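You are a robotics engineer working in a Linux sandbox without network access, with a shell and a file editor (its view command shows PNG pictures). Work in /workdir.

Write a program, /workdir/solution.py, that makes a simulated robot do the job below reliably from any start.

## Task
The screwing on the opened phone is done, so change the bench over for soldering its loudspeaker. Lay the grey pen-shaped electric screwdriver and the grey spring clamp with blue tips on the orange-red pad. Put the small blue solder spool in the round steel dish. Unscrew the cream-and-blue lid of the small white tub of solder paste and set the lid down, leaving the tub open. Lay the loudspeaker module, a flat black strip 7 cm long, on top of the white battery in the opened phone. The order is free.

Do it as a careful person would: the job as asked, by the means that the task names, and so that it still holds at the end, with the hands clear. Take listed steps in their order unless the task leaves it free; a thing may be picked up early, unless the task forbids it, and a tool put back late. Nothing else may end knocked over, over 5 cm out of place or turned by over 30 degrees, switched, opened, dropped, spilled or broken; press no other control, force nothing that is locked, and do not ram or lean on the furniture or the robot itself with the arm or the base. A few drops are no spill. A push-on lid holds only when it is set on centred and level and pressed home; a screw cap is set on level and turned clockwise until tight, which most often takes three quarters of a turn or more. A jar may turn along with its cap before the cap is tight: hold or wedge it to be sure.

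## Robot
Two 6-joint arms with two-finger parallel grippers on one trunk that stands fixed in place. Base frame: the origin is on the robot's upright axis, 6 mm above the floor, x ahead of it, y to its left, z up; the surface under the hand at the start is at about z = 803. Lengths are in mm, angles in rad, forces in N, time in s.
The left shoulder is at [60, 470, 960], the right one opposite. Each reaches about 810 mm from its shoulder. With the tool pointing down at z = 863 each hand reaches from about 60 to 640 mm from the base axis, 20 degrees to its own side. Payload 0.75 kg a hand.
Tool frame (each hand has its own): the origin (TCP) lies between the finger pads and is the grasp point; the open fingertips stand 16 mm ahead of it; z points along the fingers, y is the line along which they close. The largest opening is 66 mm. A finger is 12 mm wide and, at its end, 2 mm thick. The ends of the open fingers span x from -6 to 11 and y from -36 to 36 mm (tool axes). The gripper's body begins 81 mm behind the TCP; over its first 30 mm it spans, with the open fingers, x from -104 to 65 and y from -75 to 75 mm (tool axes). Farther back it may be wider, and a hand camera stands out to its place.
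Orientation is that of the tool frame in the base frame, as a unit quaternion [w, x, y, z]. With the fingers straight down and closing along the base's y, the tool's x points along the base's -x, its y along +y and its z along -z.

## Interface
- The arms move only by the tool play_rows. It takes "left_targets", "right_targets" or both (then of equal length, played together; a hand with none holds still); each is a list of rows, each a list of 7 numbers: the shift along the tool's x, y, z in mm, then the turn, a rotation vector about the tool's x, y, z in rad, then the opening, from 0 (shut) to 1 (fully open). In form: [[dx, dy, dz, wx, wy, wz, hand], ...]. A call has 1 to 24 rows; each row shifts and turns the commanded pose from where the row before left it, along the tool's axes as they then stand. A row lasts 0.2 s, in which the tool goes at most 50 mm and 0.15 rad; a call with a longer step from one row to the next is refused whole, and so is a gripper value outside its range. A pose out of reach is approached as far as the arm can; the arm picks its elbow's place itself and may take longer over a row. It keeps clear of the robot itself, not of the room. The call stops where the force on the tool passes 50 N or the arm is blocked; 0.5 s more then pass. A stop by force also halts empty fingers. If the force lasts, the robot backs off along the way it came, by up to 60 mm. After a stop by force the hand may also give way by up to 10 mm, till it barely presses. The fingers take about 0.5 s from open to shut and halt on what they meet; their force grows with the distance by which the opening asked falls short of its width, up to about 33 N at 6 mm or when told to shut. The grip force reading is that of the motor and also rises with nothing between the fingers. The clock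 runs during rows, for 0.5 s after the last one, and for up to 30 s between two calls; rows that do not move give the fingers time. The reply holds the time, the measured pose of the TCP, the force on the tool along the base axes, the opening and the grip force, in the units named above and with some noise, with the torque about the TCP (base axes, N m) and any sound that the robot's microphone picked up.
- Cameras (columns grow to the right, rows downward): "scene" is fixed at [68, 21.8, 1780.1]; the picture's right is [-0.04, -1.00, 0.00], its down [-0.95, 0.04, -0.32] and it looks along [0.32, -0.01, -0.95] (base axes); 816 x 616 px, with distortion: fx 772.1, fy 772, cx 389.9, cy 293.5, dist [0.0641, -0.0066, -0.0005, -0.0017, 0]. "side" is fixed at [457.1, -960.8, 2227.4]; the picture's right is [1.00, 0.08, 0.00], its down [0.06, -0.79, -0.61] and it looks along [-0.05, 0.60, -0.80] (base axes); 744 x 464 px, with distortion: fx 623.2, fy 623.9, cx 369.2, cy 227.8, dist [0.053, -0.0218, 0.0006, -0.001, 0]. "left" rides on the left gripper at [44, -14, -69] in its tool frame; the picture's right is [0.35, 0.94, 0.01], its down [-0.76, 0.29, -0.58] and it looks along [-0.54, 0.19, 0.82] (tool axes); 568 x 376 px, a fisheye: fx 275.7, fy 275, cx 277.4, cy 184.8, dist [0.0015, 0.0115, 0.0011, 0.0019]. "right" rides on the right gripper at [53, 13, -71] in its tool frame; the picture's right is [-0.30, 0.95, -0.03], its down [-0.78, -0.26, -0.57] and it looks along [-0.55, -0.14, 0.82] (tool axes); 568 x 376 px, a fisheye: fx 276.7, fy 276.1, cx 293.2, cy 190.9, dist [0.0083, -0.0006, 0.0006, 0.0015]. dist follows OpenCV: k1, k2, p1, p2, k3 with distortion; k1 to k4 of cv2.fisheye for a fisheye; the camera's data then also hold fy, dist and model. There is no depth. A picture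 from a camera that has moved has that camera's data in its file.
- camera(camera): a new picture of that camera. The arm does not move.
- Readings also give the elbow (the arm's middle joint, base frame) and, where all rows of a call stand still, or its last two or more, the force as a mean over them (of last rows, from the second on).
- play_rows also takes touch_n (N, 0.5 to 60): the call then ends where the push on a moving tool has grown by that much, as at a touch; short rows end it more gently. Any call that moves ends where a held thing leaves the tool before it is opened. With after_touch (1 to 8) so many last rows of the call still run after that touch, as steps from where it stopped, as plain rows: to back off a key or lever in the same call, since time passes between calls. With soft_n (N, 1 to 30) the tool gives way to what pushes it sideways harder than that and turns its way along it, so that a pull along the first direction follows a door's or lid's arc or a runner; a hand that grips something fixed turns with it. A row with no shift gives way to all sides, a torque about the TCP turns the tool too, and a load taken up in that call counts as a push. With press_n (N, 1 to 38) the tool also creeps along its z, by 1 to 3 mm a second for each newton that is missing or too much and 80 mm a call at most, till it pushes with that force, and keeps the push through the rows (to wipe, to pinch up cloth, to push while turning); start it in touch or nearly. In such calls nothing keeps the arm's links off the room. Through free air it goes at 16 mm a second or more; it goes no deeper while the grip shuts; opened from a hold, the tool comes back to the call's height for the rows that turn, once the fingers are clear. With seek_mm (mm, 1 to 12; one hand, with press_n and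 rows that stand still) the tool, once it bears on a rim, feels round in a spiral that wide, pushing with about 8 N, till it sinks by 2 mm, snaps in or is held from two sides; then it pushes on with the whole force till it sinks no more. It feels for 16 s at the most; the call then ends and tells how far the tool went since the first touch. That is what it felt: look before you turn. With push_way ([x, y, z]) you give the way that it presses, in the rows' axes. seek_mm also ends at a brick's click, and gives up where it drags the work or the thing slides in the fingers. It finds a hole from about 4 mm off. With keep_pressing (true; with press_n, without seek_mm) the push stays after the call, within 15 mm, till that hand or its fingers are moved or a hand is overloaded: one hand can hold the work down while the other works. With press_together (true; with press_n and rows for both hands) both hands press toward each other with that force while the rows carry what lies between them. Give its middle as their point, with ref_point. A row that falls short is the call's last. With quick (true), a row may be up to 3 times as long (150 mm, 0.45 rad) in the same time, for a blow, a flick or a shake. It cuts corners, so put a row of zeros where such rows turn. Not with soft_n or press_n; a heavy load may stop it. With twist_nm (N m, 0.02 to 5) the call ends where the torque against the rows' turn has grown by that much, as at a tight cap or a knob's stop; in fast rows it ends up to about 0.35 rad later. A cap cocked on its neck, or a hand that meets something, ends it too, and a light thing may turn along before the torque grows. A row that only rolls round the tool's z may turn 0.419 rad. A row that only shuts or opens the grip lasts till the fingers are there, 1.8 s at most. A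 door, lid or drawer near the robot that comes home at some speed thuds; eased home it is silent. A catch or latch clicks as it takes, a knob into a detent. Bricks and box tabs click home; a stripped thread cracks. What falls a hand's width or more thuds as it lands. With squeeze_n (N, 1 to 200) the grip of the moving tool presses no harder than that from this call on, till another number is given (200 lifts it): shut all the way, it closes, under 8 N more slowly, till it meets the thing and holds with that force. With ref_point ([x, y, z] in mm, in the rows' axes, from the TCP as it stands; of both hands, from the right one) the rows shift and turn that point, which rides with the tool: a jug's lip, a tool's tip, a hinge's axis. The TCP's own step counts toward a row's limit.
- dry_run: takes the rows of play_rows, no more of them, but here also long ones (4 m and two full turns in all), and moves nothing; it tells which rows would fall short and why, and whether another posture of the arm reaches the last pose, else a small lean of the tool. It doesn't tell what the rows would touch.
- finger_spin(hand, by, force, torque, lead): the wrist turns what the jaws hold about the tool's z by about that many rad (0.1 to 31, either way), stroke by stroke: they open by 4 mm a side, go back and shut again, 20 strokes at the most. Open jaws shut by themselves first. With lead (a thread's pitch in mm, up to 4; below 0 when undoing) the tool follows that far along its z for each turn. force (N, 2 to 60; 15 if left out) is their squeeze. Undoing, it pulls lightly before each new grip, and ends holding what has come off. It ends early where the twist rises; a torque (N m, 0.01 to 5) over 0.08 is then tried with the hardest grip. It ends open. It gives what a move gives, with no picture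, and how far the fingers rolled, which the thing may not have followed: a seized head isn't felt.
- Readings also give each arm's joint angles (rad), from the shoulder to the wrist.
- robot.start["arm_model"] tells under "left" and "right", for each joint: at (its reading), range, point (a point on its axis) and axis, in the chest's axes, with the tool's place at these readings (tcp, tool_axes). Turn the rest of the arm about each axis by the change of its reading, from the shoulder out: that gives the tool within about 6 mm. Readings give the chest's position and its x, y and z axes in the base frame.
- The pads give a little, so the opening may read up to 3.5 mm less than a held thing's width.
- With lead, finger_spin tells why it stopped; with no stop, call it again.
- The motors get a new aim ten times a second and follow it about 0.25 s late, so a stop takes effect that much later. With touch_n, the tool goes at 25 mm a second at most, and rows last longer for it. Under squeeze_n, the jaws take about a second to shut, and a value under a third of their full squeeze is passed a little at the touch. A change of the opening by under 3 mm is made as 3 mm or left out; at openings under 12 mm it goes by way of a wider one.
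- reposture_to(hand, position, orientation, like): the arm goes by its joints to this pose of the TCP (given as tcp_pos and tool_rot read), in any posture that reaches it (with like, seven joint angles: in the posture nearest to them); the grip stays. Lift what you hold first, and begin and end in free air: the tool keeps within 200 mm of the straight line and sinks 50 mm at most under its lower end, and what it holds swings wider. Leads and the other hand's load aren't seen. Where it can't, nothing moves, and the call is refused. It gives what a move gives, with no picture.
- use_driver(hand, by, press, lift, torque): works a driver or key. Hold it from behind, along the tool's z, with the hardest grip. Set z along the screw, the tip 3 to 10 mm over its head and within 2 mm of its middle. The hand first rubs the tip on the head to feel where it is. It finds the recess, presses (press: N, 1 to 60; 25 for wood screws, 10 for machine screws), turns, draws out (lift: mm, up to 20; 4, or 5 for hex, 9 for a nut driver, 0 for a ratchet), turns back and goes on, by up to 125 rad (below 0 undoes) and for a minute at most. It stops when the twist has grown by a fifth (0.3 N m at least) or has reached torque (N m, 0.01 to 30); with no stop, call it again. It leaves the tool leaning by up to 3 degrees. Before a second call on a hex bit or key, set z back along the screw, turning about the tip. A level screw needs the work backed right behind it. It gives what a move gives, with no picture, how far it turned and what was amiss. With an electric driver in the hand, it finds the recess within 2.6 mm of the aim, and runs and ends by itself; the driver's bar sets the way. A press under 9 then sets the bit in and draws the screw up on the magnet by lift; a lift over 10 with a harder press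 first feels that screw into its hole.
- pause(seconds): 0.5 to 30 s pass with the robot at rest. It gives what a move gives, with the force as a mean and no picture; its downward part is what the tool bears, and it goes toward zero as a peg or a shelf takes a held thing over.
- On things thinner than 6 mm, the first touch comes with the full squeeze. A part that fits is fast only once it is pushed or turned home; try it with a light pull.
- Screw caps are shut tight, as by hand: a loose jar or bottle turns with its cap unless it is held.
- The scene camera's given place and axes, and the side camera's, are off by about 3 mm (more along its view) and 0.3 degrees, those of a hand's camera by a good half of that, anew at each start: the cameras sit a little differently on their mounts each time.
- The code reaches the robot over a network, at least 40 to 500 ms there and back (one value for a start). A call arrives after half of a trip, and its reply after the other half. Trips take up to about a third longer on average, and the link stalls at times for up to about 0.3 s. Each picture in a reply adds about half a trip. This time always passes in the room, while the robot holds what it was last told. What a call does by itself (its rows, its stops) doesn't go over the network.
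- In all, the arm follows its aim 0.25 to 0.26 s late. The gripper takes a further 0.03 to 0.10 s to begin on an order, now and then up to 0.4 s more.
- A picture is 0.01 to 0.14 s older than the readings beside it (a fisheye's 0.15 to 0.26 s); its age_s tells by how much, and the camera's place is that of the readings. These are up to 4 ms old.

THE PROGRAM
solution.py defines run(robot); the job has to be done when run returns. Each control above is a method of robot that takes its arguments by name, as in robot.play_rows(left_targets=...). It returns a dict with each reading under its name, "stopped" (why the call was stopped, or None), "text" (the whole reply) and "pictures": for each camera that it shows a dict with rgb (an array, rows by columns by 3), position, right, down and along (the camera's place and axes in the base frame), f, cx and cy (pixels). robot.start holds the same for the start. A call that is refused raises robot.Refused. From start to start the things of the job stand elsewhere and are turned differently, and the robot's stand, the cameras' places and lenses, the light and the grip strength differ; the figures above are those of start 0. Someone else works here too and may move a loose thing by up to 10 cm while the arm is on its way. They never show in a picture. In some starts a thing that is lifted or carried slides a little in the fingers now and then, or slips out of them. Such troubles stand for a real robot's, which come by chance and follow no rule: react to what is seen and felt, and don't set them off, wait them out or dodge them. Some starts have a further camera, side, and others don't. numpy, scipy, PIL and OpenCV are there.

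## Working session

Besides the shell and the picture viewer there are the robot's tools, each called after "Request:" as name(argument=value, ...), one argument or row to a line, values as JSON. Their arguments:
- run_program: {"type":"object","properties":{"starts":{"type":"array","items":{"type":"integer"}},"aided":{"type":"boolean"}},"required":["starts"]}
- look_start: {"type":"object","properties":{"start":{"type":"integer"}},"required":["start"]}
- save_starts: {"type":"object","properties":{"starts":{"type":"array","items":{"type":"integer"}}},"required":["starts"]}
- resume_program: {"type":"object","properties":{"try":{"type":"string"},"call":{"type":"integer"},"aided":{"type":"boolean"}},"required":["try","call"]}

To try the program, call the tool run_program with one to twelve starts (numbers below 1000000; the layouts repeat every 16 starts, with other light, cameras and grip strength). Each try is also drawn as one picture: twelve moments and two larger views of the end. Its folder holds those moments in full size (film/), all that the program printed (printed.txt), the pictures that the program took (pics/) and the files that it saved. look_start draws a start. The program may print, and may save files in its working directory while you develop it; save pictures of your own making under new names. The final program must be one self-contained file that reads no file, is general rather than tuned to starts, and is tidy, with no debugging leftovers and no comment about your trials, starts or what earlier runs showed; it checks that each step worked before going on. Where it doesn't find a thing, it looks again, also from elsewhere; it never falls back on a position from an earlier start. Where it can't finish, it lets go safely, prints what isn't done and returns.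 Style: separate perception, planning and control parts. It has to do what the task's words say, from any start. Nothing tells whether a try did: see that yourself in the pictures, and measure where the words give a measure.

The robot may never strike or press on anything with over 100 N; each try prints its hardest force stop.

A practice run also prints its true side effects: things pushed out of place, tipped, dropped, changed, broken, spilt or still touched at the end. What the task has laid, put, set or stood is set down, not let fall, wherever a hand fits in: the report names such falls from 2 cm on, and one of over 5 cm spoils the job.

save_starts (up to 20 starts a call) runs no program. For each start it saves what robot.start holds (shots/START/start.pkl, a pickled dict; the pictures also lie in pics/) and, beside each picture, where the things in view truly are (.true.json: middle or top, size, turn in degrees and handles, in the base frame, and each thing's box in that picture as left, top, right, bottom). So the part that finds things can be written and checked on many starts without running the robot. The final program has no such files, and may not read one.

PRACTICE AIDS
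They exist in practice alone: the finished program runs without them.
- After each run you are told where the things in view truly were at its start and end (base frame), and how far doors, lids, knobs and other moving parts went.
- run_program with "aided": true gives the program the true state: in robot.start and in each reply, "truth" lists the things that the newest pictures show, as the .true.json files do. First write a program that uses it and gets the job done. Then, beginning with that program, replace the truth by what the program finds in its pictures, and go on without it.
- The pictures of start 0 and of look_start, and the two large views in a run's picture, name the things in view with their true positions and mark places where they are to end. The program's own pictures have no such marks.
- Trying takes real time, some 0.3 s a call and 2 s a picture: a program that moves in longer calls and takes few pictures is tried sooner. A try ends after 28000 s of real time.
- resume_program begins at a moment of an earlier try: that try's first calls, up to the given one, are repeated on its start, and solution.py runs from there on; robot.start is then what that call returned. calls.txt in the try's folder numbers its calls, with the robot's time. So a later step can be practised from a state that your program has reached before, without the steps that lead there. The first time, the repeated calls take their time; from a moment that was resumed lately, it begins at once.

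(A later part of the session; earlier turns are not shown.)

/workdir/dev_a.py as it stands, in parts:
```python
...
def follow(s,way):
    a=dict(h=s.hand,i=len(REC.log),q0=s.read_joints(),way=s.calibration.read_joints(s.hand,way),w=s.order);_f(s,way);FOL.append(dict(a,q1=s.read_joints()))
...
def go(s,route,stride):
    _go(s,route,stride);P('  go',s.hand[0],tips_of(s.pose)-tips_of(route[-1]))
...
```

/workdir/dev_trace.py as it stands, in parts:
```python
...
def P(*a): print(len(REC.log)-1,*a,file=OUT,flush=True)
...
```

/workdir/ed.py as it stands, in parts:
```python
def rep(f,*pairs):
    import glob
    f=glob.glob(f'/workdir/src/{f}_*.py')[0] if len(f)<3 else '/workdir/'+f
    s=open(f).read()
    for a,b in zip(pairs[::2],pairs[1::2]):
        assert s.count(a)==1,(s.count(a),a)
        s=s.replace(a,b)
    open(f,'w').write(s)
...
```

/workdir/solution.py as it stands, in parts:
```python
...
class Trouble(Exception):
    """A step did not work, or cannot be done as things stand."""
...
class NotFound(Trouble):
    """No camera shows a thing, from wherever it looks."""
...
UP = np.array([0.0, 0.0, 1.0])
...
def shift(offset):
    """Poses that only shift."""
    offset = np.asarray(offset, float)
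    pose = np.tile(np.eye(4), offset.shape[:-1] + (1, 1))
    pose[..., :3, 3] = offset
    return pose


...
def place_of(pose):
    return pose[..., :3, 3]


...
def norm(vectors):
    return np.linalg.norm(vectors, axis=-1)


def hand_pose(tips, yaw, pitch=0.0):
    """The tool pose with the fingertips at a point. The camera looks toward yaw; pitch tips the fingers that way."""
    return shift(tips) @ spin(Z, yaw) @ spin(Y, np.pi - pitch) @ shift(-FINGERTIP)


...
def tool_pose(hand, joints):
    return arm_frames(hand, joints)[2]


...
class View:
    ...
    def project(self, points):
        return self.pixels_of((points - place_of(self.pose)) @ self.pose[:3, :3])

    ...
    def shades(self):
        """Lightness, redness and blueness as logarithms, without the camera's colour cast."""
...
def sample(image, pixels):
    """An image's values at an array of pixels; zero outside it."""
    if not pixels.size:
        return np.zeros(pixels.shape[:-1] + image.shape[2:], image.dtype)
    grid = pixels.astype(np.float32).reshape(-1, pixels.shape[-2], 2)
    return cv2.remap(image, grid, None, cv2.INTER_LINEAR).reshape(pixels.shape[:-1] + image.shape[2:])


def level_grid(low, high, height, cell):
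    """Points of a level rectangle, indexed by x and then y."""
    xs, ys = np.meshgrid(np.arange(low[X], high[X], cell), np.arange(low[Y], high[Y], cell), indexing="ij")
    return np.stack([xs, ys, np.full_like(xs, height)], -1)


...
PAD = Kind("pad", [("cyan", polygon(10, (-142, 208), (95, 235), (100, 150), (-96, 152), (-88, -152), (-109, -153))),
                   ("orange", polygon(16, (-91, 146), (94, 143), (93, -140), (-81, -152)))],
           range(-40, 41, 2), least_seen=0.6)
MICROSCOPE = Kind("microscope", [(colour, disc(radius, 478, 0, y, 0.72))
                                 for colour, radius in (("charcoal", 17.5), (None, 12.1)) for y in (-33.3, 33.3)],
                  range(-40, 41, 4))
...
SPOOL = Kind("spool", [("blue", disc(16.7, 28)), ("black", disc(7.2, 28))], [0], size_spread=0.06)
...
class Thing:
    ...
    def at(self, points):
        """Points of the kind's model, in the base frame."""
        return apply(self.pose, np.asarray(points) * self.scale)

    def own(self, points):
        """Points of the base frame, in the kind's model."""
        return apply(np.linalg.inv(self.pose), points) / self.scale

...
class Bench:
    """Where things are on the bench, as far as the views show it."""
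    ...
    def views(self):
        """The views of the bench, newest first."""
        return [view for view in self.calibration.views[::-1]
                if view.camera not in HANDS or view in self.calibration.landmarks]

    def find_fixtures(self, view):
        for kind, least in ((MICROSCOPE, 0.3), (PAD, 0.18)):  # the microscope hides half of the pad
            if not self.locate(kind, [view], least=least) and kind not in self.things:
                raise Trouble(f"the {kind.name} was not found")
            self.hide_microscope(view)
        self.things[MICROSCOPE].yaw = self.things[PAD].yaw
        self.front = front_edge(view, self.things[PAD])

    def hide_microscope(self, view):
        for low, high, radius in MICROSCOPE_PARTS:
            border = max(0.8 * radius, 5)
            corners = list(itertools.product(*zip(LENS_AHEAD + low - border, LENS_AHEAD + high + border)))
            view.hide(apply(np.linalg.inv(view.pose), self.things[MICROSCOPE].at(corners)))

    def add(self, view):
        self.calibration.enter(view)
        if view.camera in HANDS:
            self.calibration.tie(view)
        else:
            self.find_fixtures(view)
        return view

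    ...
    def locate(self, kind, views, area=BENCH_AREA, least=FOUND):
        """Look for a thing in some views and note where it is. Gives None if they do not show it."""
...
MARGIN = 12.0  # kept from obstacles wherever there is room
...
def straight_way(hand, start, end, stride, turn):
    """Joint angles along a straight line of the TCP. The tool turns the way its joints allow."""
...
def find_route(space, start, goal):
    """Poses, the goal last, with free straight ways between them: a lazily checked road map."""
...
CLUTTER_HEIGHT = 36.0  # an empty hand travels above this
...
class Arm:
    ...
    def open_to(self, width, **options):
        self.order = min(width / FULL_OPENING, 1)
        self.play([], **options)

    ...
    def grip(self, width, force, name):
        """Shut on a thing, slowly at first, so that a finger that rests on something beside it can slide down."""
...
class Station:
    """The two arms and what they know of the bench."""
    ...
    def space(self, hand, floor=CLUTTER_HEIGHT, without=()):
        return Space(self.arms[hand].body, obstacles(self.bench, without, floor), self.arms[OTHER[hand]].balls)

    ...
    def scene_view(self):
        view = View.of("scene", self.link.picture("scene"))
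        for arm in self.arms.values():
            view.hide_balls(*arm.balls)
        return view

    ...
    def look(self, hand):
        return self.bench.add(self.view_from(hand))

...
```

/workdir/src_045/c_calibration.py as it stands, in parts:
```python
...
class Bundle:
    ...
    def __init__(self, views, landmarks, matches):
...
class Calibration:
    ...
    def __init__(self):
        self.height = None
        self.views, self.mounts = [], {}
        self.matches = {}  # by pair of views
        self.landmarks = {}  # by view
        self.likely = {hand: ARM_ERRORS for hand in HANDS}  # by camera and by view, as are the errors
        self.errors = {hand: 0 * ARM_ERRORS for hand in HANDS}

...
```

```bash
cd /workdir && export OMP_NUM_THREADS=1 OPENBLAS_NUM_THREADS=1 && python3 - <<'E'
from ed import rep
rep('f','hand_pose([-85, 0, CLUTTER_HEIGHT + 2 * MARGIN], 0) for','hand_pose([-20, 0, CLUTTER_HEIGHT + 2 * MARGIN], 0, 0.5) for')
rep('dd','''    def find_fixtures(self, view):
        for kind, least in ((MICROSCOPE, 0.3), (PAD, 0.18)):  # the microscope hides half of the pad
            if not self.locate(kind, [view], least=least) and kind not in self.things:
                raise Trouble(f"the {kind.name} was not found")
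            self.hide_microscope(view)
''','''    def find_fixtures(self, view):
        """Find them from above; but the pad in the hands' first views if the microscope hides too much of it."""
        hand_views = self.calibration.views[1:3]
        for kind, least, sources in ((MICROSCOPE, 0.3, [[view]]), (PAD, 0.18, [[view], hand_views])):
            if not any(self.locate(kind, views, least=least) for views in sources) and kind not in self.things:
                raise NotFound(f"the {kind.name} was not found")
            self.hide_microscope(view)
''')
rep('h','''        self.bench = Bench(calibration, self.scene_view(), first_views)
''','''        self.bench = Bench(calibration, self.scene_view, first_views)
''')
rep('dd','''    def __init__(self, calibration, scene, hand_views):
        self.calibration, self.things, self.last_known = calibration, {}, {}
''','''    def __init__(self, calibration, look, hand_views):
        self.calibration, self.things, self.last_known = calibration, {}, {}
        scene = look()
''','''        self.find_fixtures(scene)
''','''        try:
            self.find_fixtures(scene)
        except NotFound:
            self.add(look())
            self.hide_microscope(scene)
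''')
E
grep -n "class NotFound" -B8 -A3 src/*.py | cut -d- -f3- | head -20; sed -n '/^class Calibration/,/def solve/p' src/c_calibration.py | head -75; cat > exp5.py <<'E'
# the spool is let fall near the dish's rim
STEPS=STEPS[:1];DROP=[SPOOL];_cr=Station.carry
def cr(S,plan,goal):
    if plan.thing.kind in DROP:
        DROP.remove(plan.thing.kind);a=S.arms[plan.hand];R=np.random.default_rng(int(abs(plan.thing.place[1])*1000)).uniform(30,62)
        sp=S.space(plan.hand,plan.thing.scale*plan.grip.lift-MARGIN-3,[plan.thing.kind])
        r=find_route(sp,a.pose,goal)
        ps=[a.pose,*r];way=np.vstack([straight_way(a.hand,x,y,8,.085)[1:] for x,y in zip(ps,ps[1:])])
        n=np.abs(norm(place_of(tool_pose('left',way))-place_of(goal))-R).argmin()+1
        a.follow(way[:n]);a.order=(a.width+6)/66;a.follow(np.vstack([way[n-1:n]]*2+[way[n:n+1]]));a.go([shift(12*UP)@a.pose],8);a.open_to(0);P('DROPPED',R,n,len(way))
        raise Trouble('dropped')
    return _cr(S,plan,goal)
Station.carry=cr
_to=top_of
def top_of(view,spool):
    end=np.sign(spool.own(place_of(view.pose))[X]);bl=sample(view.shades[...,2],view.project(spool.at(np.roll(level_grid((-22,-5),(22,39),14*end,.5),1,-1))))
    ar=cv2.erode(bl,cv2.circle(np.zeros((11,11),np.uint8),(5,5),5,1),borderValue=0);r=_to(view,spool);P('SPOOLTOP',r.round(2),np.where(ar>.3,ar-bl,0).max().round(2),(ar>.3).sum());return r
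E
python3 build.py dev_rec.py dev_trace.py dev_a.py dev_snap.py exp5.py
```

```text
class Trouble(Exception):
    """A step did not work, or cannot be done as things stand."""


class NoWay(Trouble):
    """An arm has no free way to a pose."""


src/a_geometry.py:30:class NotFound(Trouble):
    """No camera shows a thing, from wherever it looks."""


class Calibration:
    """The true poses of cameras and hands, and the bench's height, fitted to all views so far."""

    def __init__(self):
        self.height = None
        self.views, self.mounts = [], {}
        self.matches = {}  # by pair of views
        self.landmarks = {}  # by view
        self.likely = {hand: ARM_ERRORS for hand in HANDS}  # by camera and by view, as are the errors
        self.errors = {hand: 0 * ARM_ERRORS for hand in HANDS}

    def true_joints(self, hand, read):
        return read + joint_errors(hand, read, self.errors[hand])

    def read_joints(self, hand, true):
        return true - joint_errors(hand, true - self.errors[hand][:6], self.errors[hand])

    def pose_of(self, view, shared, own):
        if view.camera not in HANDS:
            return view.given @ from_step(shared)
        tool = tool_pose(view.camera, view.joints + joint_errors(view.camera, view.joints, shared))
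        return tool @ shift(FINGERTIP) @ from_step(shared[10:] + own) @ shift(-FINGERTIP) @ self.mounts[view.camera]

    def enter(self, view):
        """Give a view its pose, as far as that is known without looking at it."""
        self.views.append(view)
        for key, likely in ((view.camera, FIXED_CAMERA_ERRORS), (view, SINGLE_VIEW_ERRORS)):
            self.likely.setdefault(key, likely)
            self.errors.setdefault(key, 0 * likely)
        if view.camera in HANDS:
            self.find_mount(view.camera)
            for corners in finger_corners(view.opening):
                view.hide(apply(np.linalg.inv(self.mounts[view.camera]), corners))
        view.pose = self.pose_of(view, self.errors[view.camera], self.errors[view])

    def find_mount(self, hand):
        views = [view for view in self.views if view.camera == hand]
        given = np.array([np.linalg.inv(tool_pose(hand, view.joints)) @ view.given for view in views])
        mount = given[0] @ from_step(step_between(given[0], given).mean(0))
        for view in views:
            view.joints = joints_for(hand, view.given @ np.linalg.inv(mount))
        wide = [view for view in views if view.opening > FULL_OPENING - 1]
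        self.mounts[hand] = shift(finger_shift(wide, mount)) @ mount if wide else mount

    def tie(self, view):
        """Match a hand's view with the earlier ones that share most with it, and fit everything anew."""
        landmarks = landmarks_of(view, self.height + 5)
        if len(landmarks) < 12:
            return
        fixed = {other.camera: other for other in self.views[::-1] if other.camera not in HANDS}
        moving = sorted(self.landmarks, key=lambda other: -np.sum(
            well_seen(other, landmarks) * np.minimum(view.pixel_size(landmarks) / other.pixel_size(landmarks), 1)))
        earlier = sum(other.camera == view.camera for other in moving)
        for coarseness, reach in ((2, 26), (2, 10), (1, 5))[(earlier > 0) + (earlier > 2):]:
            landmarks = self.landmarks[view] = landmarks_of(view, self.height + 5)
            for other in [*fixed.values(), *moving[:4]]:
                rows = np.vstack([match_views(view, other, landmarks, self.height + above, coarseness, reach)
                                  for above in ((0, 11) if coarseness == 1 else (5,))])
                rows = rows[np.argsort(rows[:, 7])]
                self.matches[view, other] = rows[np.unique(rows[:, 0], return_index=True)[1]]
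            self.adjust([coarseness * reach, reach, 3, 2, 1.5, 1.5, 1.5, 1.5])

    def place_views(self, errors):
        """Take all errors from one vector, and set the views' poses by them."""
        self.errors = dict(zip(self.errors, np.split(errors, np.cumsum([*map(len, self.errors.values())]))))
        for view in self.views:
            view.pose = self.pose_of(view, self.errors[view.camera], self.errors[view])

    def pose_slopes(self):
        """How each view's pose changes with each of the errors."""
        rows = []
        for view in self.views:
            errors = np.r_[self.errors[view.camera], self.errors[view]]
            poses = np.array([self.pose_of(view, each[:-6], each[-6:]) for each in errors + TINY * np.eye(len(errors))])
            slopes = step_between(view.pose, poses).T / TINY
```

Request:
run_program(
  starts=[32,41,50,57,35,138,126,127],
  aided=true,
)

```text
start 32: the program ran to its end; ended at 325 s after 115 calls; force stops 0; side effects: none; picture: runs/047_start32/film.png
truly, at the start (base frame, mm): electric screwdriver middle [413.0, -95.0, 812.0], turned -80.0 degrees; heat pad middle [545.0, -15.0, 819.0], turned -87.0 degrees; solder spool middle [339.0, 233.0, 816.0], turned -147.0 degrees; parts dish top [338.0, 329.0, 805.0], turned -74.0 degrees; solder paste tub middle [358.0, 116.0, 812.0], turned -82.0 degrees; loudspeaker module middle [373.0, 86.0, 805.0], turned 3.0 degrees; phone battery middle [349.0, -10.0, 810.0], turned -84.0 degrees; spring clamp middle [348.0, -240.0, 810.0], turned -2.0 degrees; red test probe middle [402.0, 81.0, 1027.0], turned 108.0 degrees; microscope head middle [446.0, 92.0, 1156.0], slid to -0.0 (shut -21.0, open 21.0); tub lid middle [358.0, 116.0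, 823.0], turned -82.0 degrees; tighten button middle [414.0, -91.0, 822.0], slid to -0.0 (shut 0.0, open 1.0); loosen button middle [416.0, -108.0, 822.0], slid to -0.0 (shut 0.0, open 1.0); hex bolt middle [404.0, 212.0, 809.0], turned -78.0 degrees; plastic washer middle [382.0, 183.0, 804.0], turned -69.0 degrees; opened phone middle [350.0, -23.0, 810.0], turned -84.0 degrees
truly, at the end (base frame, mm): electric screwdriver middle [413.0, -95.0, 812.0], turned -80.0 degrees; heat pad middle [545.0, -15.0, 819.0], turned -87.0 degrees; solder spool middle [336.0, 313.0, 821.0], turned -172.0 degrees; parts dish top [347.0, 321.0, 805.0], turned -75.0 degrees; solder paste tub middle [358.0, 116.0, 812.0], turned -82.0 degrees; loudspeaker module middle [373.0, 86.0, 805.0], turned 3.0 degrees; phone battery middle [349.0, -10.0, 810.0], turned -84.0 degrees; spring clamp middle [348.0, -240.0, 810.0], turned -2.0 degrees; spray trigger middle [358.0, -449.0, 815.0], turned to -0.0 degrees (shut 0.0, open 22.0); alcohol sprayer middle [372.0, -403.0, 820.0], turned 4.0 degrees; long driver bit middle [332.0, -347.0, 805.0], turned -34.0 degrees; cotton bud middle [353.0, -336.0, 805.0], turned -25.0 degrees; parts dish middle [347.0, 321.0, 813.0], turned -75.0 degrees; pliers arm middle [476.0, -500.0, 807.0], turned to -0.0 degrees (shut 0.0, open 28.0); orange pliers middle [470.0, -489.0, 807.0], turned -2.0 degrees; 9 V battery middle [500.0, -596.0, 828.0], turned -88.0 degrees
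truly, parts that move: microscope head slides from -21 (shut) to 21 (open) mm: -0 at the start, -0 to -0 on the way, -0 at the end; tighten button slides from 0 (shut) to 1 (open) mm: -0 at the start, -0 to -0 on the way, -0 at the end; loosen button slides from 0 (shut) to 1 (open) mm: -0 at the start, -0 to -0 on the way, -0 at the end; screwdriver bit turns from 0 (shut) to 360 (open) degrees: -0 at the start, -0 to -0 on the way, -0 at the end; spray trigger turns from 0 (shut) to 22 (open) degrees: -0 at the start, -0 to -0 on the way, -0 at the end; pliers arm turns from 0 (shut) to 28 (open) degrees: -0 at the start, -0 to -0 on the way, -0 at the end; sprung jaw slides from 0 (shut) to 15 (open) mm: -0 at the start, -0 to -0 on the way, -0 at the end; clamp arm turns from 0 (shut) to 26 (open) degrees: -0 at the start, -0 to -0 on the way, -0 at the end
Trying to put the solder spool in the dish: dropped.
Trying to put the solder spool in the dish: the dish is not where it was.
The bench is changed over.

start 41: the program ran to its end; ended at 380 s after 135 calls; force stops 0; side effects: none; picture: runs/047_start41/film.png
truly, at the start (base frame, mm): electric screwdriver middle [430.0, -87.0, 737.0], turned -76.0 degrees; heat pad middle [542.0, -8.0, 742.0], turned -84.0 degrees; solder spool middle [344.0, 109.0, 741.0], turned 122.0 degrees; parts dish top [348.0, 295.0, 730.0], turned -88.0 degrees; solder paste tub middle [363.0, 181.0, 736.0], turned -91.0 degrees; loudspeaker module middle [382.0, 72.0, 730.0], turned 6.0 degrees; phone battery middle [367.0, -15.0, 735.0], turned -80.0 degrees; spring clamp middle [380.0, -226.0, 733.0], turned 4.0 degrees; focus knob middle [519.0, 126.0, 1043.0], turned to -0.0 degrees (shut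 -150.0, open 150.0); red test probe middle [409.0, 69.0, 928.0], turned 96.0 degrees; microscope head middle [448.0, 82.0, 1043.0], slid to -0.0 (shut -19.0, open 19.0); flat screwdriver middle [441.0, 291.0, 752.0], turned -80.0 degrees; sprung jaw middle [446.0, 246.0, 740.0], slid to -0.0 (shut 0.0, open 14.0); blank card middle [436.0, 274.0, 728.0], turned -84.0 degrees; board holder middle [472.0, 248.0, 737.0], turned 4.0 degrees; parts dish middle [348.0, 295.0, 738.0], turned -88.0 degrees
truly, at the end (base frame, mm): electric screwdriver middle [430.0, -87.0, 737.0], turned -76.0 degrees; heat pad middle [542.0, -8.0, 742.0], turned -84.0 degrees; solder spool middle [353.0, 296.0, 745.0], turned -146.0 degrees; parts dish top [351.0, 294.0, 730.0], turned -89.0 degrees; solder paste tub middle [371.0, 170.0, 736.0], turned -97.0 degrees; loudspeaker module middle [382.0, 72.0, 730.0], turned 6.0 degrees; phone battery middle [367.0, -15.0, 735.0], turned -80.0 degrees; spring clamp middle [380.0, -226.0, 733.0], turned 4.0 degrees; spray trigger middle [402.0, -405.0, 739.0], turned to -0.0 degrees (shut 0.0, open 22.0); alcohol sprayer middle [411.0, -364.0, 743.0], turned 8.0 degrees; parts dish middle [351.0, 294.0, 738.0], turned -89.0 degrees; long driver bit middle [372.0, -316.0, 730.0], turned -30.0 degrees; cotton bud middle [391.0, -305.0, 730.0], turned -21.0 degrees; 9 V battery middle [525.0, -516.0, 751.0], turned -119.0 degrees; pliers arm middle [510.0, -443.0, 732.0], turned to -0.0 degrees (shut 0.0, open 28.0); orange pliers middle [504.0, -435.0, 731.0], turned 2.0 degrees
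truly, parts that move: focus knob turns from -150 (shut) to 150 (open) degrees: -0 at the start, -0 to -0 on the way, -0 at the end; microscope head slides from -19 (shut) to 19 (open) mm: -0 at the start, -0 to -0 on the way, -0 at the end; sprung jaw slides from 0 (shut) to 14 (open) mm: -0 at the start, -0 to -0 on the way, -0 at the end; tighten button slides from 0 (shut) to 1 (open) mm: -0 at the start, -0 to -0 on the way, -0 at the end; loosen button slides from 0 (shut) to 1 (open) mm: -0 at the start, -0 to -0 on the way, -0 at the end; spray trigger turns from 0 (shut) to 22 (open) degrees: -0 at the start, -0 to -0 on the way, -0 at the end; pliers arm turns from 0 (shut) to 28 (open) degrees: -0 at the start, -0 to -0 on the way, -0 at the end; clamp arm turns from 0 (shut) to 26 (open) degrees: -0 at the start, -0 to -0 on the way, -0 at the end
Trying to put the solder spool in the dish: dropped.
Trying to put the solder spool in the dish: the dish is not where it was.
The bench is changed over.

start 50: the program ran to its end; ended at 356 s after 119 calls; force stops 0; side effects: none; picture: runs/047_start50/film.png
truly, at the start (base frame, mm): electric screwdriver middle [372.0, -131.0, 749.0], turned -79.0 degrees; heat pad middle [492.0, -55.0, 755.0], turned -87.0 degrees; solder spool middle [315.0, 94.0, 753.0], turned 77.0 degrees; parts dish top [301.0, 259.0, 742.0], turned -79.0 degrees; solder paste tub middle [301.0, 140.0, 749.0], turned -81.0 degrees; loudspeaker module middle [332.0, 34.0, 742.0], turned 3.0 degrees; phone battery middle [312.0, -53.0, 747.0], turned -83.0 degrees; spring clamp middle [315.0, -264.0, 746.0], turned -1.0 degrees; microscope head middle [400.0, 41.0, 1064.0], slid to -0.0 (shut -19.0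, open 19.0); red test probe middle [360.0, 31.0, 946.0], turned 113.0 degrees; focus knob middle [475.0, 83.0, 1064.0], turned to -0.0 degrees (shut -150.0, open 150.0); tighten button middle [372.0, -127.0, 758.0], slid to -0.0 (shut 0.0, open 1.0); loosen button middle [375.0, -143.0, 758.0], slid to -0.0 (shut 0.0, open 1.0); opened phone middle [313.0, -66.0, 747.0], turned -83.0 degrees; screwdriver bit middle [357.0, -53.0, 750.0], turned to 0.0 degrees (shut 0.0, open 360.0); padded envelope middle [319.0, -84.0, 741.0], turned -98.0 degrees
truly, at the end (base frame, mm): electric screwdriver middle [372.0, -131.0, 749.0], turned -79.0 degrees; heat pad middle [492.0, -55.0, 755.0], turned -87.0 degrees; solder spool middle [296.0, 263.0, 757.0], turned 64.0 degrees; parts dish top [300.0, 257.0, 742.0], turned -78.0 degrees; solder paste tub middle [301.0, 140.0, 749.0], turned -81.0 degrees; loudspeaker module middle [332.0, 34.0, 742.0], turned 3.0 degrees; phone battery middle [312.0, -53.0, 747.0], turned -83.0 degrees; spring clamp middle [315.0, -264.0, 746.0], turned -1.0 degrees; spray trigger middle [327.0, -455.0, 751.0], turned to -0.0 degrees (shut 0.0, open 22.0); alcohol sprayer middle [339.0, -413.0, 756.0], turned 5.0 degrees; long driver bit middle [301.0, -363.0, 742.0], turned -33.0 degrees; pliers arm middle [436.0, -501.0, 745.0], turned to -0.0 degrees (shut 0.0, open 28.0); orange pliers middle [430.0, -491.0, 744.0], turned -1.0 degrees; cotton bud middle [321.0, -352.0, 742.0], turned -24.0 degrees; white cable middle [425.0, -378.0, 746.0]; 9 V battery middle [470.0, -580.0, 764.0], turned -93.0 degrees
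truly, parts that move: microscope head slides from -19 (shut) to 19 (open) mm: -0 at the start, -0 to -0 on the way, -0 at the end; focus knob turns from -150 (shut) to 150 (open) degrees: -0 at the start, -0 to -0 on the way, -0 at the end; tighten button slides from 0 (shut) to 1 (open) mm: -0 at the start, -0 to -0 on the way, -0 at the end; loosen button slides from 0 (shut) to 1 (open) mm: -0 at the start, -0 to -0 on the way, -0 at the end; screwdriver bit turns from 0 (shut) to 360 (open) degrees: 0 at the start, 0 to 0 on the way, 0 at the end; spray trigger turns from 0 (shut) to 22 (open) degrees: -0 at the start, -0 to -0 on the way, -0 at the end; pliers arm turns from 0 (shut) to 28 (open) degrees: -0 at the start, -0 to -0 on the way, -0 at the end; sprung jaw slides from 0 (shut) to 14 (open) mm: -0 at the start, -0 to -0 on the way, -0 at the end
Trying to put the solder spool in the dish: dropped.
The bench is changed over.

start 57: the program ran to its end; ended at 298 s after 93 calls; force stops 0; side effects: solder spool tipped; picture: runs/047_start57/film.png
truly, at the start (base frame, mm): electric screwdriver middle [430.0, -87.0, 737.0], turned -76.0 degrees; heat pad middle [542.0, -8.0, 742.0], turned -84.0 degrees; solder spool middle [344.0, 109.0, 741.0], turned 122.0 degrees; parts dish top [348.0, 295.0, 730.0], turned -88.0 degrees; solder paste tub middle [363.0, 181.0, 736.0], turned -91.0 degrees; loudspeaker module middle [382.0, 72.0, 730.0], turned 6.0 degrees; phone battery middle [367.0, -15.0, 735.0], turned -80.0 degrees; spring clamp middle [380.0, -226.0, 733.0], turned 4.0 degrees; focus knob middle [519.0, 126.0, 1043.0], turned to -0.0 degrees (shut -150.0, open 150.0); microscope head middle [448.0, 82.0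, 1043.0], slid to -0.0 (shut -19.0, open 19.0); red test probe middle [409.0, 69.0, 928.0], turned 96.0 degrees; flat screwdriver middle [441.0, 291.0, 752.0], turned -80.0 degrees; sprung jaw middle [446.0, 246.0, 740.0], slid to -0.0 (shut 0.0, open 14.0); board holder middle [472.0, 248.0, 737.0], turned 4.0 degrees; blank card middle [436.0, 274.0, 728.0], turned -84.0 degrees; hex bolt middle [428.0, 187.0, 734.0], turned -76.0 degrees
truly, at the end (base frame, mm): electric screwdriver middle [430.0, -87.0, 737.0], turned -76.0 degrees; heat pad middle [542.0, -8.0, 742.0], turned -84.0 degrees; solder spool middle [345.0, 206.0, 741.0], turned -166.0 degrees; parts dish top [348.0, 295.0, 730.0], turned -88.0 degrees; solder paste tub middle [364.0, 176.0, 736.0], turned -94.0 degrees; loudspeaker module middle [382.0, 72.0, 730.0], turned 6.0 degrees; phone battery middle [367.0, -15.0, 735.0], turned -80.0 degrees; spring clamp middle [380.0, -226.0, 733.0], turned 4.0 degrees; spray trigger middle [402.0, -405.0, 739.0], turned to -0.0 degrees (shut 0.0, open 22.0); alcohol sprayer middle [411.0, -364.0, 743.0], turned 8.0 degrees; parts dish middle [348.0, 295.0, 738.0], turned -88.0 degrees; long driver bit middle [372.0, -316.0, 730.0], turned -30.0 degrees; cotton bud middle [391.0, -305.0, 730.0], turned -21.0 degrees; 9 V battery middle [525.0, -516.0, 751.0], turned -119.0 degrees; pliers arm middle [510.0, -443.0, 732.0], turned to -0.0 degrees (shut 0.0, open 28.0); orange pliers middle [504.0, -435.0, 731.0], turned 2.0 degrees
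truly, parts that move: focus knob turns from -150 (shut) to 150 (open) degrees: -0 at the start, -0 to -0 on the way, -0 at the end; microscope head slides from -19 (shut) to 19 (open) mm: -0 at the start, -0 to -0 on the way, -0 at the end; sprung jaw slides from 0 (shut) to 14 (open) mm: -0 at the start, -0 to -0 on the way, -0 at the end; tighten button slides from 0 (shut) to 1 (open) mm: -0 at the start, -0 to -0 on the way, -0 at the end; loosen button slides from 0 (shut) to 1 (open) mm: -0 at the start, -0 to -0 on the way, -0 at the end; spray trigger turns from 0 (shut) to 22 (open) degrees: -0 at the start, -0 to -0 on the way, -0 at the end; pliers arm turns from 0 (shut) to 28 (open) degrees: -0 at the start, -0 to -0 on the way, -0 at the end; clamp arm turns from 0 (shut) to 26 (open) degrees: -0 at the start, -0 to -0 on the way, -0 at the end
Trying to put the solder spool in the dish: dropped.
Trying to put the solder spool in the dish: no hand has room to move the spool.
Trying to put the solder spool in the dish: no hand has room to move the spool.
Trying to put the solder spool in the dish: no hand has room to move the spool.
Trying to put the solder spool in the dish: no hand has room to move the spool.
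Trying to put the solder spool in the dish: no hand has room to move the spool.
Not done: put the solder spool in the dish.

start 35: the program ran to its end; ended at 262 s after 84 calls; force stops 0; side effects: none; picture: runs/047_start35/film.png
truly, at the start (base frame, mm): electric screwdriver middle [367.0, -111.0, 824.0], turned -84.0 degrees; heat pad middle [504.0, -40.0, 830.0], turned -92.0 degrees; solder spool middle [321.0, 208.0, 828.0], turned 47.0 degrees; parts dish top [314.0, 340.0, 816.0], turned -79.0 degrees; solder paste tub middle [316.0, 132.0, 823.0], turned -100.0 degrees; loudspeaker module middle [339.0, 73.0, 816.0], turned -2.0 degrees; phone battery middle [308.0, -22.0, 822.0], turned -88.0 degrees; spring clamp middle [296.0, -256.0, 820.0], turned -10.0 degrees; red test probe middle [368.0, 66.0, 1039.0], turned 102.0 degrees; tighten button middle [368.0, -108.0, 834.0], slid to -0.0 (shut 0.0, open 1.0); loosen button middle [369.0, -125.0, 834.0], slid to -0.0 (shut 0.0, open 1.0); screwdriver bit middle [358.0, -25.0, 825.0], turned to -0.0 degrees (shut 0.0, open 360.0); opened phone middle [308.0, -36.0, 822.0], turned -88.0 degrees; padded envelope middle [313.0, -55.0, 815.0], turned -103.0 degrees; microscope head middle [413.0, 74.0, 1169.0], slid to -0.0 (shut -21.0, open 21.0); tub lid middle [316.0, 132.0, 834.0], turned -100.0 degrees
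truly, at the end (base frame, mm): electric screwdriver middle [367.0, -111.0, 824.0], turned -84.0 degrees; heat pad middle [504.0, -40.0, 830.0], turned -92.0 degrees; solder spool middle [310.0, 333.0, 832.0], turned 137.0 degrees; parts dish top [314.0, 339.0, 816.0], turned -80.0 degrees; solder paste tub middle [316.0, 132.0, 823.0], turned -100.0 degrees; loudspeaker module middle [339.0, 73.0, 816.0], turned -2.0 degrees; phone battery middle [308.0, -22.0, 822.0], turned -88.0 degrees; spring clamp middle [296.0, -256.0, 820.0], turned -10.0 degrees; spray trigger middle [287.0, -461.0, 826.0], turned to -0.0 degrees (shut 0.0, open 22.0); alcohol sprayer middle [304.0, -417.0, 831.0], turned 0.0 degrees; orange pliers middle [396.0, -510.0, 819.0], turned -6.0 degrees; pliers arm middle [401.0, -521.0, 819.0], turned to -0.0 degrees (shut 0.0, open 28.0); long driver bit middle [268.0, -358.0, 816.0], turned -38.0 degrees; parts dish middle [314.0, 339.0, 825.0], turned -80.0 degrees; cotton bud middle [290.0, -348.0, 816.0], turned -29.0 degrees; 9 V battery middle [418.0, -602.0, 840.0], turned -94.0 degrees
truly, parts that move: tighten button slides from 0 (shut) to 1 (open) mm: -0 at the start, -0 to -0 on the way, -0 at the end; loosen button slides from 0 (shut) to 1 (open) mm: -0 at the start, -0 to -0 on the way, -0 at the end; screwdriver bit turns from 0 (shut) to 360 (open) degrees: -0 at the start, -0 to -0 on the way, -0 at the end; microscope head slides from -21 (shut) to 21 (open) mm: -0 at the start, -0 to -0 on the way, -0 at the end; spray trigger turns from 0 (shut) to 22 (open) degrees: -0 at the start, -0 to -0 on the way, -0 at the end; pliers arm turns from 0 (shut) to 28 (open) degrees: -0 at the start, -0 to -0 on the way, -0 at the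 end; sprung jaw slides from 0 (shut) to 16 (open) mm: -0 at the start, -0 to -0 on the way, -0 at the end; clamp arm turns from 0 (shut) to 26 (open) degrees: -0 at the start, -0 to -0 on the way, -0 at the end
Trying to put the solder spool in the dish: dropped.
The bench is changed over.

start 138: the program ran to its end; ended at 257 s after 86 calls; force stops 0; side effects: none; picture: runs/047_start138/film.png
truly, at the start (base frame, mm): electric screwdriver middle [394.0, -99.0, 814.0], turned -81.0 degrees; heat pad middle [526.0, -21.0, 820.0], turned -88.0 degrees; solder spool middle [316.0, 209.0, 818.0], turned -118.0 degrees; parts dish top [322.0, 319.0, 806.0], turned -102.0 degrees; solder paste tub middle [337.0, 145.0, 813.0], turned -100.0 degrees; loudspeaker module middle [356.0, 81.0, 806.0], turned 2.0 degrees; phone battery middle [331.0, -13.0, 812.0], turned -84.0 degrees; spring clamp middle [328.0, -241.0, 811.0], turned -3.0 degrees; red test probe middle [385.0, 77.0, 1027.0], turned 106.0 degrees; tighten button middle [394.0, -95.0, 824.0], slid to -0.0 (shut 0.0, open 1.0); loosen button middle [397.0, -112.0, 824.0], slid to -0.0 (shut 0.0, open 1.0); microscope head middle [429.0, 87.0, 1155.0], slid to -0.0 (shut -21.0, open 21.0); opened phone middle [332.0, -26.0, 812.0], turned -84.0 degrees; padded envelope middle [337.0, -46.0, 805.0], turned -99.0 degrees; screwdriver bit middle [380.0, -14.0, 815.0], turned to 0.0 degrees (shut 0.0, open 360.0); focus knob middle [512.0, 130.0, 1155.0], turned to -0.0 degrees (shut -150.0, open 150.0)
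truly, at the end (base frame, mm): electric screwdriver middle [394.0, -99.0, 814.0], turned -81.0 degrees; heat pad middle [526.0, -21.0, 820.0], turned -88.0 degrees; solder spool middle [313.0, 313.0, 822.0], turned 169.0 degrees; parts dish top [327.0, 314.0, 806.0], turned -106.0 degrees; solder paste tub middle [337.0, 145.0, 813.0], turned -100.0 degrees; loudspeaker module middle [356.0, 81.0, 806.0], turned 2.0 degrees; phone battery middle [331.0, -13.0, 812.0], turned -84.0 degrees; spring clamp middle [328.0, -241.0, 811.0], turned -3.0 degrees; spray trigger middle [335.0, -449.0, 816.0], turned to -0.0 degrees (shut 0.0, open 22.0); alcohol sprayer middle [349.0, -404.0, 821.0], turned 4.0 degrees; long driver bit middle [310.0, -348.0, 806.0], turned -35.0 degrees; cotton bud middle [331.0, -337.0, 806.0], turned -26.0 degrees; pliers arm middle [452.0, -501.0, 809.0], turned to -0.0 degrees (shut 0.0, open 28.0); orange pliers middle [446.0, -491.0, 808.0], turned -3.0 degrees; parts dish middle [327.0, 314.0, 815.0], turned -106.0 degrees; 9 V battery middle [482.0, -596.0, 830.0], turned -78.0 degrees
truly, parts that move: tighten button slides from 0 (shut) to 1 (open) mm: -0 at the start, -0 to -0 on the way, -0 at the end; loosen button slides from 0 (shut) to 1 (open) mm: -0 at the start, -0 to -0 on the way, -0 at the end; microscope head slides from -21 (shut) to 21 (open) mm: -0 at the start, -0 to -0 on the way, -0 at the end; screwdriver bit turns from 0 (shut) to 360 (open) degrees: 0 at the start, 0 to 0 on the way, 0 at the end; focus knob turns from -150 (shut) to 150 (open) degrees: -0 at the start, -0 to -0 on the way, -0 at the end; spray trigger turns from 0 (shut) to 22 (open) degrees: -0 at the start, -0 to -0 on the way, -0 at the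 end; pliers arm turns from 0 (shut) to 28 (open) degrees: -0 at the start, -0 to -0 on the way, -0 at the end; sprung jaw slides from 0 (shut) to 16 (open) mm: -0 at the start, -0 to -0 on the way, -0 at the end
Trying to put the solder spool in the dish: dropped.
The bench is changed over.

start 126: the program ran to its end; ended at 497 s after 171 calls; force stops 0; side effects: none; picture: runs/047_start126/film.png
truly, at the start (base frame, mm): electric screwdriver middle [362.0, -56.0, 744.0], turned -86.0 degrees; heat pad middle [488.0, 5.0, 749.0], turned -93.0 degrees; solder spool middle [319.0, 170.0, 748.0], turned 101.0 degrees; parts dish top [316.0, 324.0, 737.0], turned -78.0 degrees; solder paste tub middle [329.0, 224.0, 743.0], turned -81.0 degrees; loudspeaker module middle [341.0, 112.0, 736.0], turned -3.0 degrees; phone battery middle [310.0, 27.0, 742.0], turned -89.0 degrees; spring clamp middle [289.0, -181.0, 740.0], turned -8.0 degrees; red test probe middle [367.0, 105.0, 939.0], turned 97.0 degrees; opened phone middle [310.0, 15.0, 741.0], turned -89.0 degrees; padded envelope middle [314.0, -3.0, 736.0], turned -104.0 degrees; tighten button middle [362.0, -52.0, 753.0], slid to -0.0 (shut 0.0, open 1.0); loosen button middle [363.0, -68.0, 752.0], slid to -0.0 (shut 0.0, open 1.0); screwdriver bit middle [356.0, 23.0, 745.0], turned to 0.0 degrees (shut 0.0, open 360.0); microscope head middle [408.0, 111.0, 1056.0], slid to -0.0 (shut -19.0, open 19.0); lint-free wipe middle [306.0, -129.0, 737.0], its own corners [[267.0, -98.0, 735.0], [269.0, -163.0, 735.0], [346.0, -161.0, 735.0], [345.0, -100.0, 735.0]], 100% lying open
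truly, at the end (base frame, mm): electric screwdriver middle [362.0, -56.0, 744.0], turned -86.0 degrees; heat pad middle [488.0, 5.0, 749.0], turned -93.0 degrees; solder spool middle [319.0, 313.0, 752.0], turned -152.0 degrees; parts dish top [317.0, 320.0, 737.0], turned -77.0 degrees; solder paste tub middle [331.0, 219.0, 743.0], turned -79.0 degrees; loudspeaker module middle [341.0, 112.0, 736.0], turned -3.0 degrees; phone battery middle [310.0, 27.0, 742.0], turned -89.0 degrees; spring clamp middle [289.0, -181.0, 740.0], turned -8.0 degrees; 9 V battery middle [405.0, -507.0, 758.0], turned -65.0 degrees; spray trigger middle [280.0, -371.0, 745.0], turned to -0.0 degrees (shut 0.0, open 22.0); pliers arm middle [382.0, -428.0, 739.0], turned to -0.0 degrees (shut 0.0, open 28.0); orange pliers middle [378.0, -418.0, 738.0], turned -8.0 degrees; button middle [380.0, -653.0, 786.0], slid to -0.0 (shut 0.0, open 1.0); alcohol sprayer middle [296.0, -331.0, 750.0], turned -1.0 degrees; parts dish middle [317.0, 320.0, 744.0], turned -77.0 degrees; logic board middle [298.0, -637.0, 736.0], turned -60.0 degrees
truly, parts that move: tighten button slides from 0 (shut) to 1 (open) mm: -0 at the start, -0 to -0 on the way, -0 at the end; loosen button slides from 0 (shut) to 1 (open) mm: -0 at the start, -0 to -0 on the way, -0 at the end; screwdriver bit turns from 0 (shut) to 360 (open) degrees: 0 at the start, 0 to 0 on the way, 0 at the end; microscope head slides from -19 (shut) to 19 (open) mm: -0 at the start, -0 to -0 on the way, -0 at the end; pliers arm turns from 0 (shut) to 28 (open) degrees: -0 at the start, -0 to -0 on the way, -0 at the end; spray trigger turns from 0 (shut) to 22 (open) degrees: -0 at the start, -0 to -0 on the way, -0 at the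 end; button slides from 0 (shut) to 1 (open) mm: -0 at the start, -0 to -0 on the way, -0 at the end; sprung jaw slides from 0 (shut) to 14 (open) mm: -0 at the start, -0 to -0 on the way, -0 at the end
Trying to put the solder spool in the dish: dropped.
Trying to put the solder spool in the dish: the dish is not where it was.
The bench is changed over.

start 127: the program ran to its end; ended at 228 s after 75 calls; force stops 0; side effects: none; picture: runs/047_start127/film.png
truly, at the start (base frame, mm): electric screwdriver middle [337.0, -93.0, 757.0], turned -81.0 degrees; heat pad middle [458.0, -22.0, 763.0], turned -88.0 degrees; solder spool middle [268.0, 174.0, 761.0], turned -86.0 degrees; parts dish top [290.0, 304.0, 750.0], turned -96.0 degrees; solder paste tub middle [259.0, 95.0, 757.0], turned -70.0 degrees; loudspeaker module middle [302.0, 73.0, 750.0], turned 2.0 degrees; phone battery middle [279.0, -14.0, 756.0], turned -84.0 degrees; spring clamp middle [275.0, -225.0, 754.0], turned -3.0 degrees; focus knob middle [446.0, 117.0, 1071.0], turned to -0.0 degrees (shut -150.0, open 150.0); red test probe middle [329.0, 68.0, 954.0], turned 98.0 degrees; microscope head middle [369.0, 77.0, 1071.0], slid to -0.0 (shut -19.0, open 19.0); flat screwdriver middle [380.0, 291.0, 773.0], turned -85.0 degrees; sprung jaw middle [381.0, 245.0, 761.0], slid to -0.0 (shut 0.0, open 15.0); board holder middle [408.0, 245.0, 758.0], turned -1.0 degrees; plastic block middle [384.0, 189.0, 751.0], turned -88.0 degrees; perforated board middle [422.0, 190.0, 749.0], turned -88.0 degrees
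truly, at the end (base frame, mm): electric screwdriver middle [337.0, -93.0, 757.0], turned -81.0 degrees; heat pad middle [458.0, -22.0, 763.0], turned -88.0 degrees; solder spool middle [302.0, 303.0, 764.0], turned -78.0 degrees; parts dish top [294.0, 302.0, 750.0], turned -96.0 degrees; solder paste tub middle [259.0, 95.0, 757.0], turned -70.0 degrees; loudspeaker module middle [302.0, 73.0, 750.0], turned 2.0 degrees; phone battery middle [279.0, -14.0, 756.0], turned -84.0 degrees; spring clamp middle [275.0, -225.0, 754.0], turned -3.0 degrees; spray trigger middle [281.0, -416.0, 760.0], turned to -0.0 degrees (shut 0.0, open 22.0); 9 V battery middle [413.0, -535.0, 772.0], turned -68.0 degrees; pliers arm middle [388.0, -464.0, 752.0], turned to 0.0 degrees (shut 0.0, open 28.0); orange pliers middle [383.0, -455.0, 752.0], turned -3.0 degrees; alcohol sprayer middle [294.0, -375.0, 764.0], turned 4.0 degrees; large USB connector middle [449.0, -438.0, 752.0], turned -12.0 degrees; white cable middle [391.0, -344.0, 756.0]; button middle [406.0, -690.0, 801.0], slid to -0.0 (shut 0.0, open 1.0)
truly, parts that move: focus knob turns from -150 (shut) to 150 (open) degrees: -0 at the start, -0 to -0 on the way, -0 at the end; microscope head slides from -19 (shut) to 19 (open) mm: -0 at the start, -0 to -0 on the way, -0 at the end; sprung jaw slides from 0 (shut) to 15 (open) mm: -0 at the start, -0 to -0 on the way, -0 at the end; tighten button slides from 0 (shut) to 1 (open) mm: -0 at the start, -0 to -0 on the way, -0 at the end; loosen button slides from 0 (shut) to 1 (open) mm: -0 at the start, -0 to -0 on the way, -0 at the end; screwdriver bit turns from 0 (shut) to 360 (open) degrees: 0 at the start, 0 to 0 on the way, 0 at the end; spray trigger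 turns from 0 (shut) to 22 (open) degrees: -0 at the start, -0 to -0 on the way, -0 at the end; pliers arm turns from 0 (shut) to 28 (open) degrees: 0 at the start, 0 to 0 on the way, 0 at the end
Trying to put the solder spool in the dish: dropped.
The bench is changed over.
```

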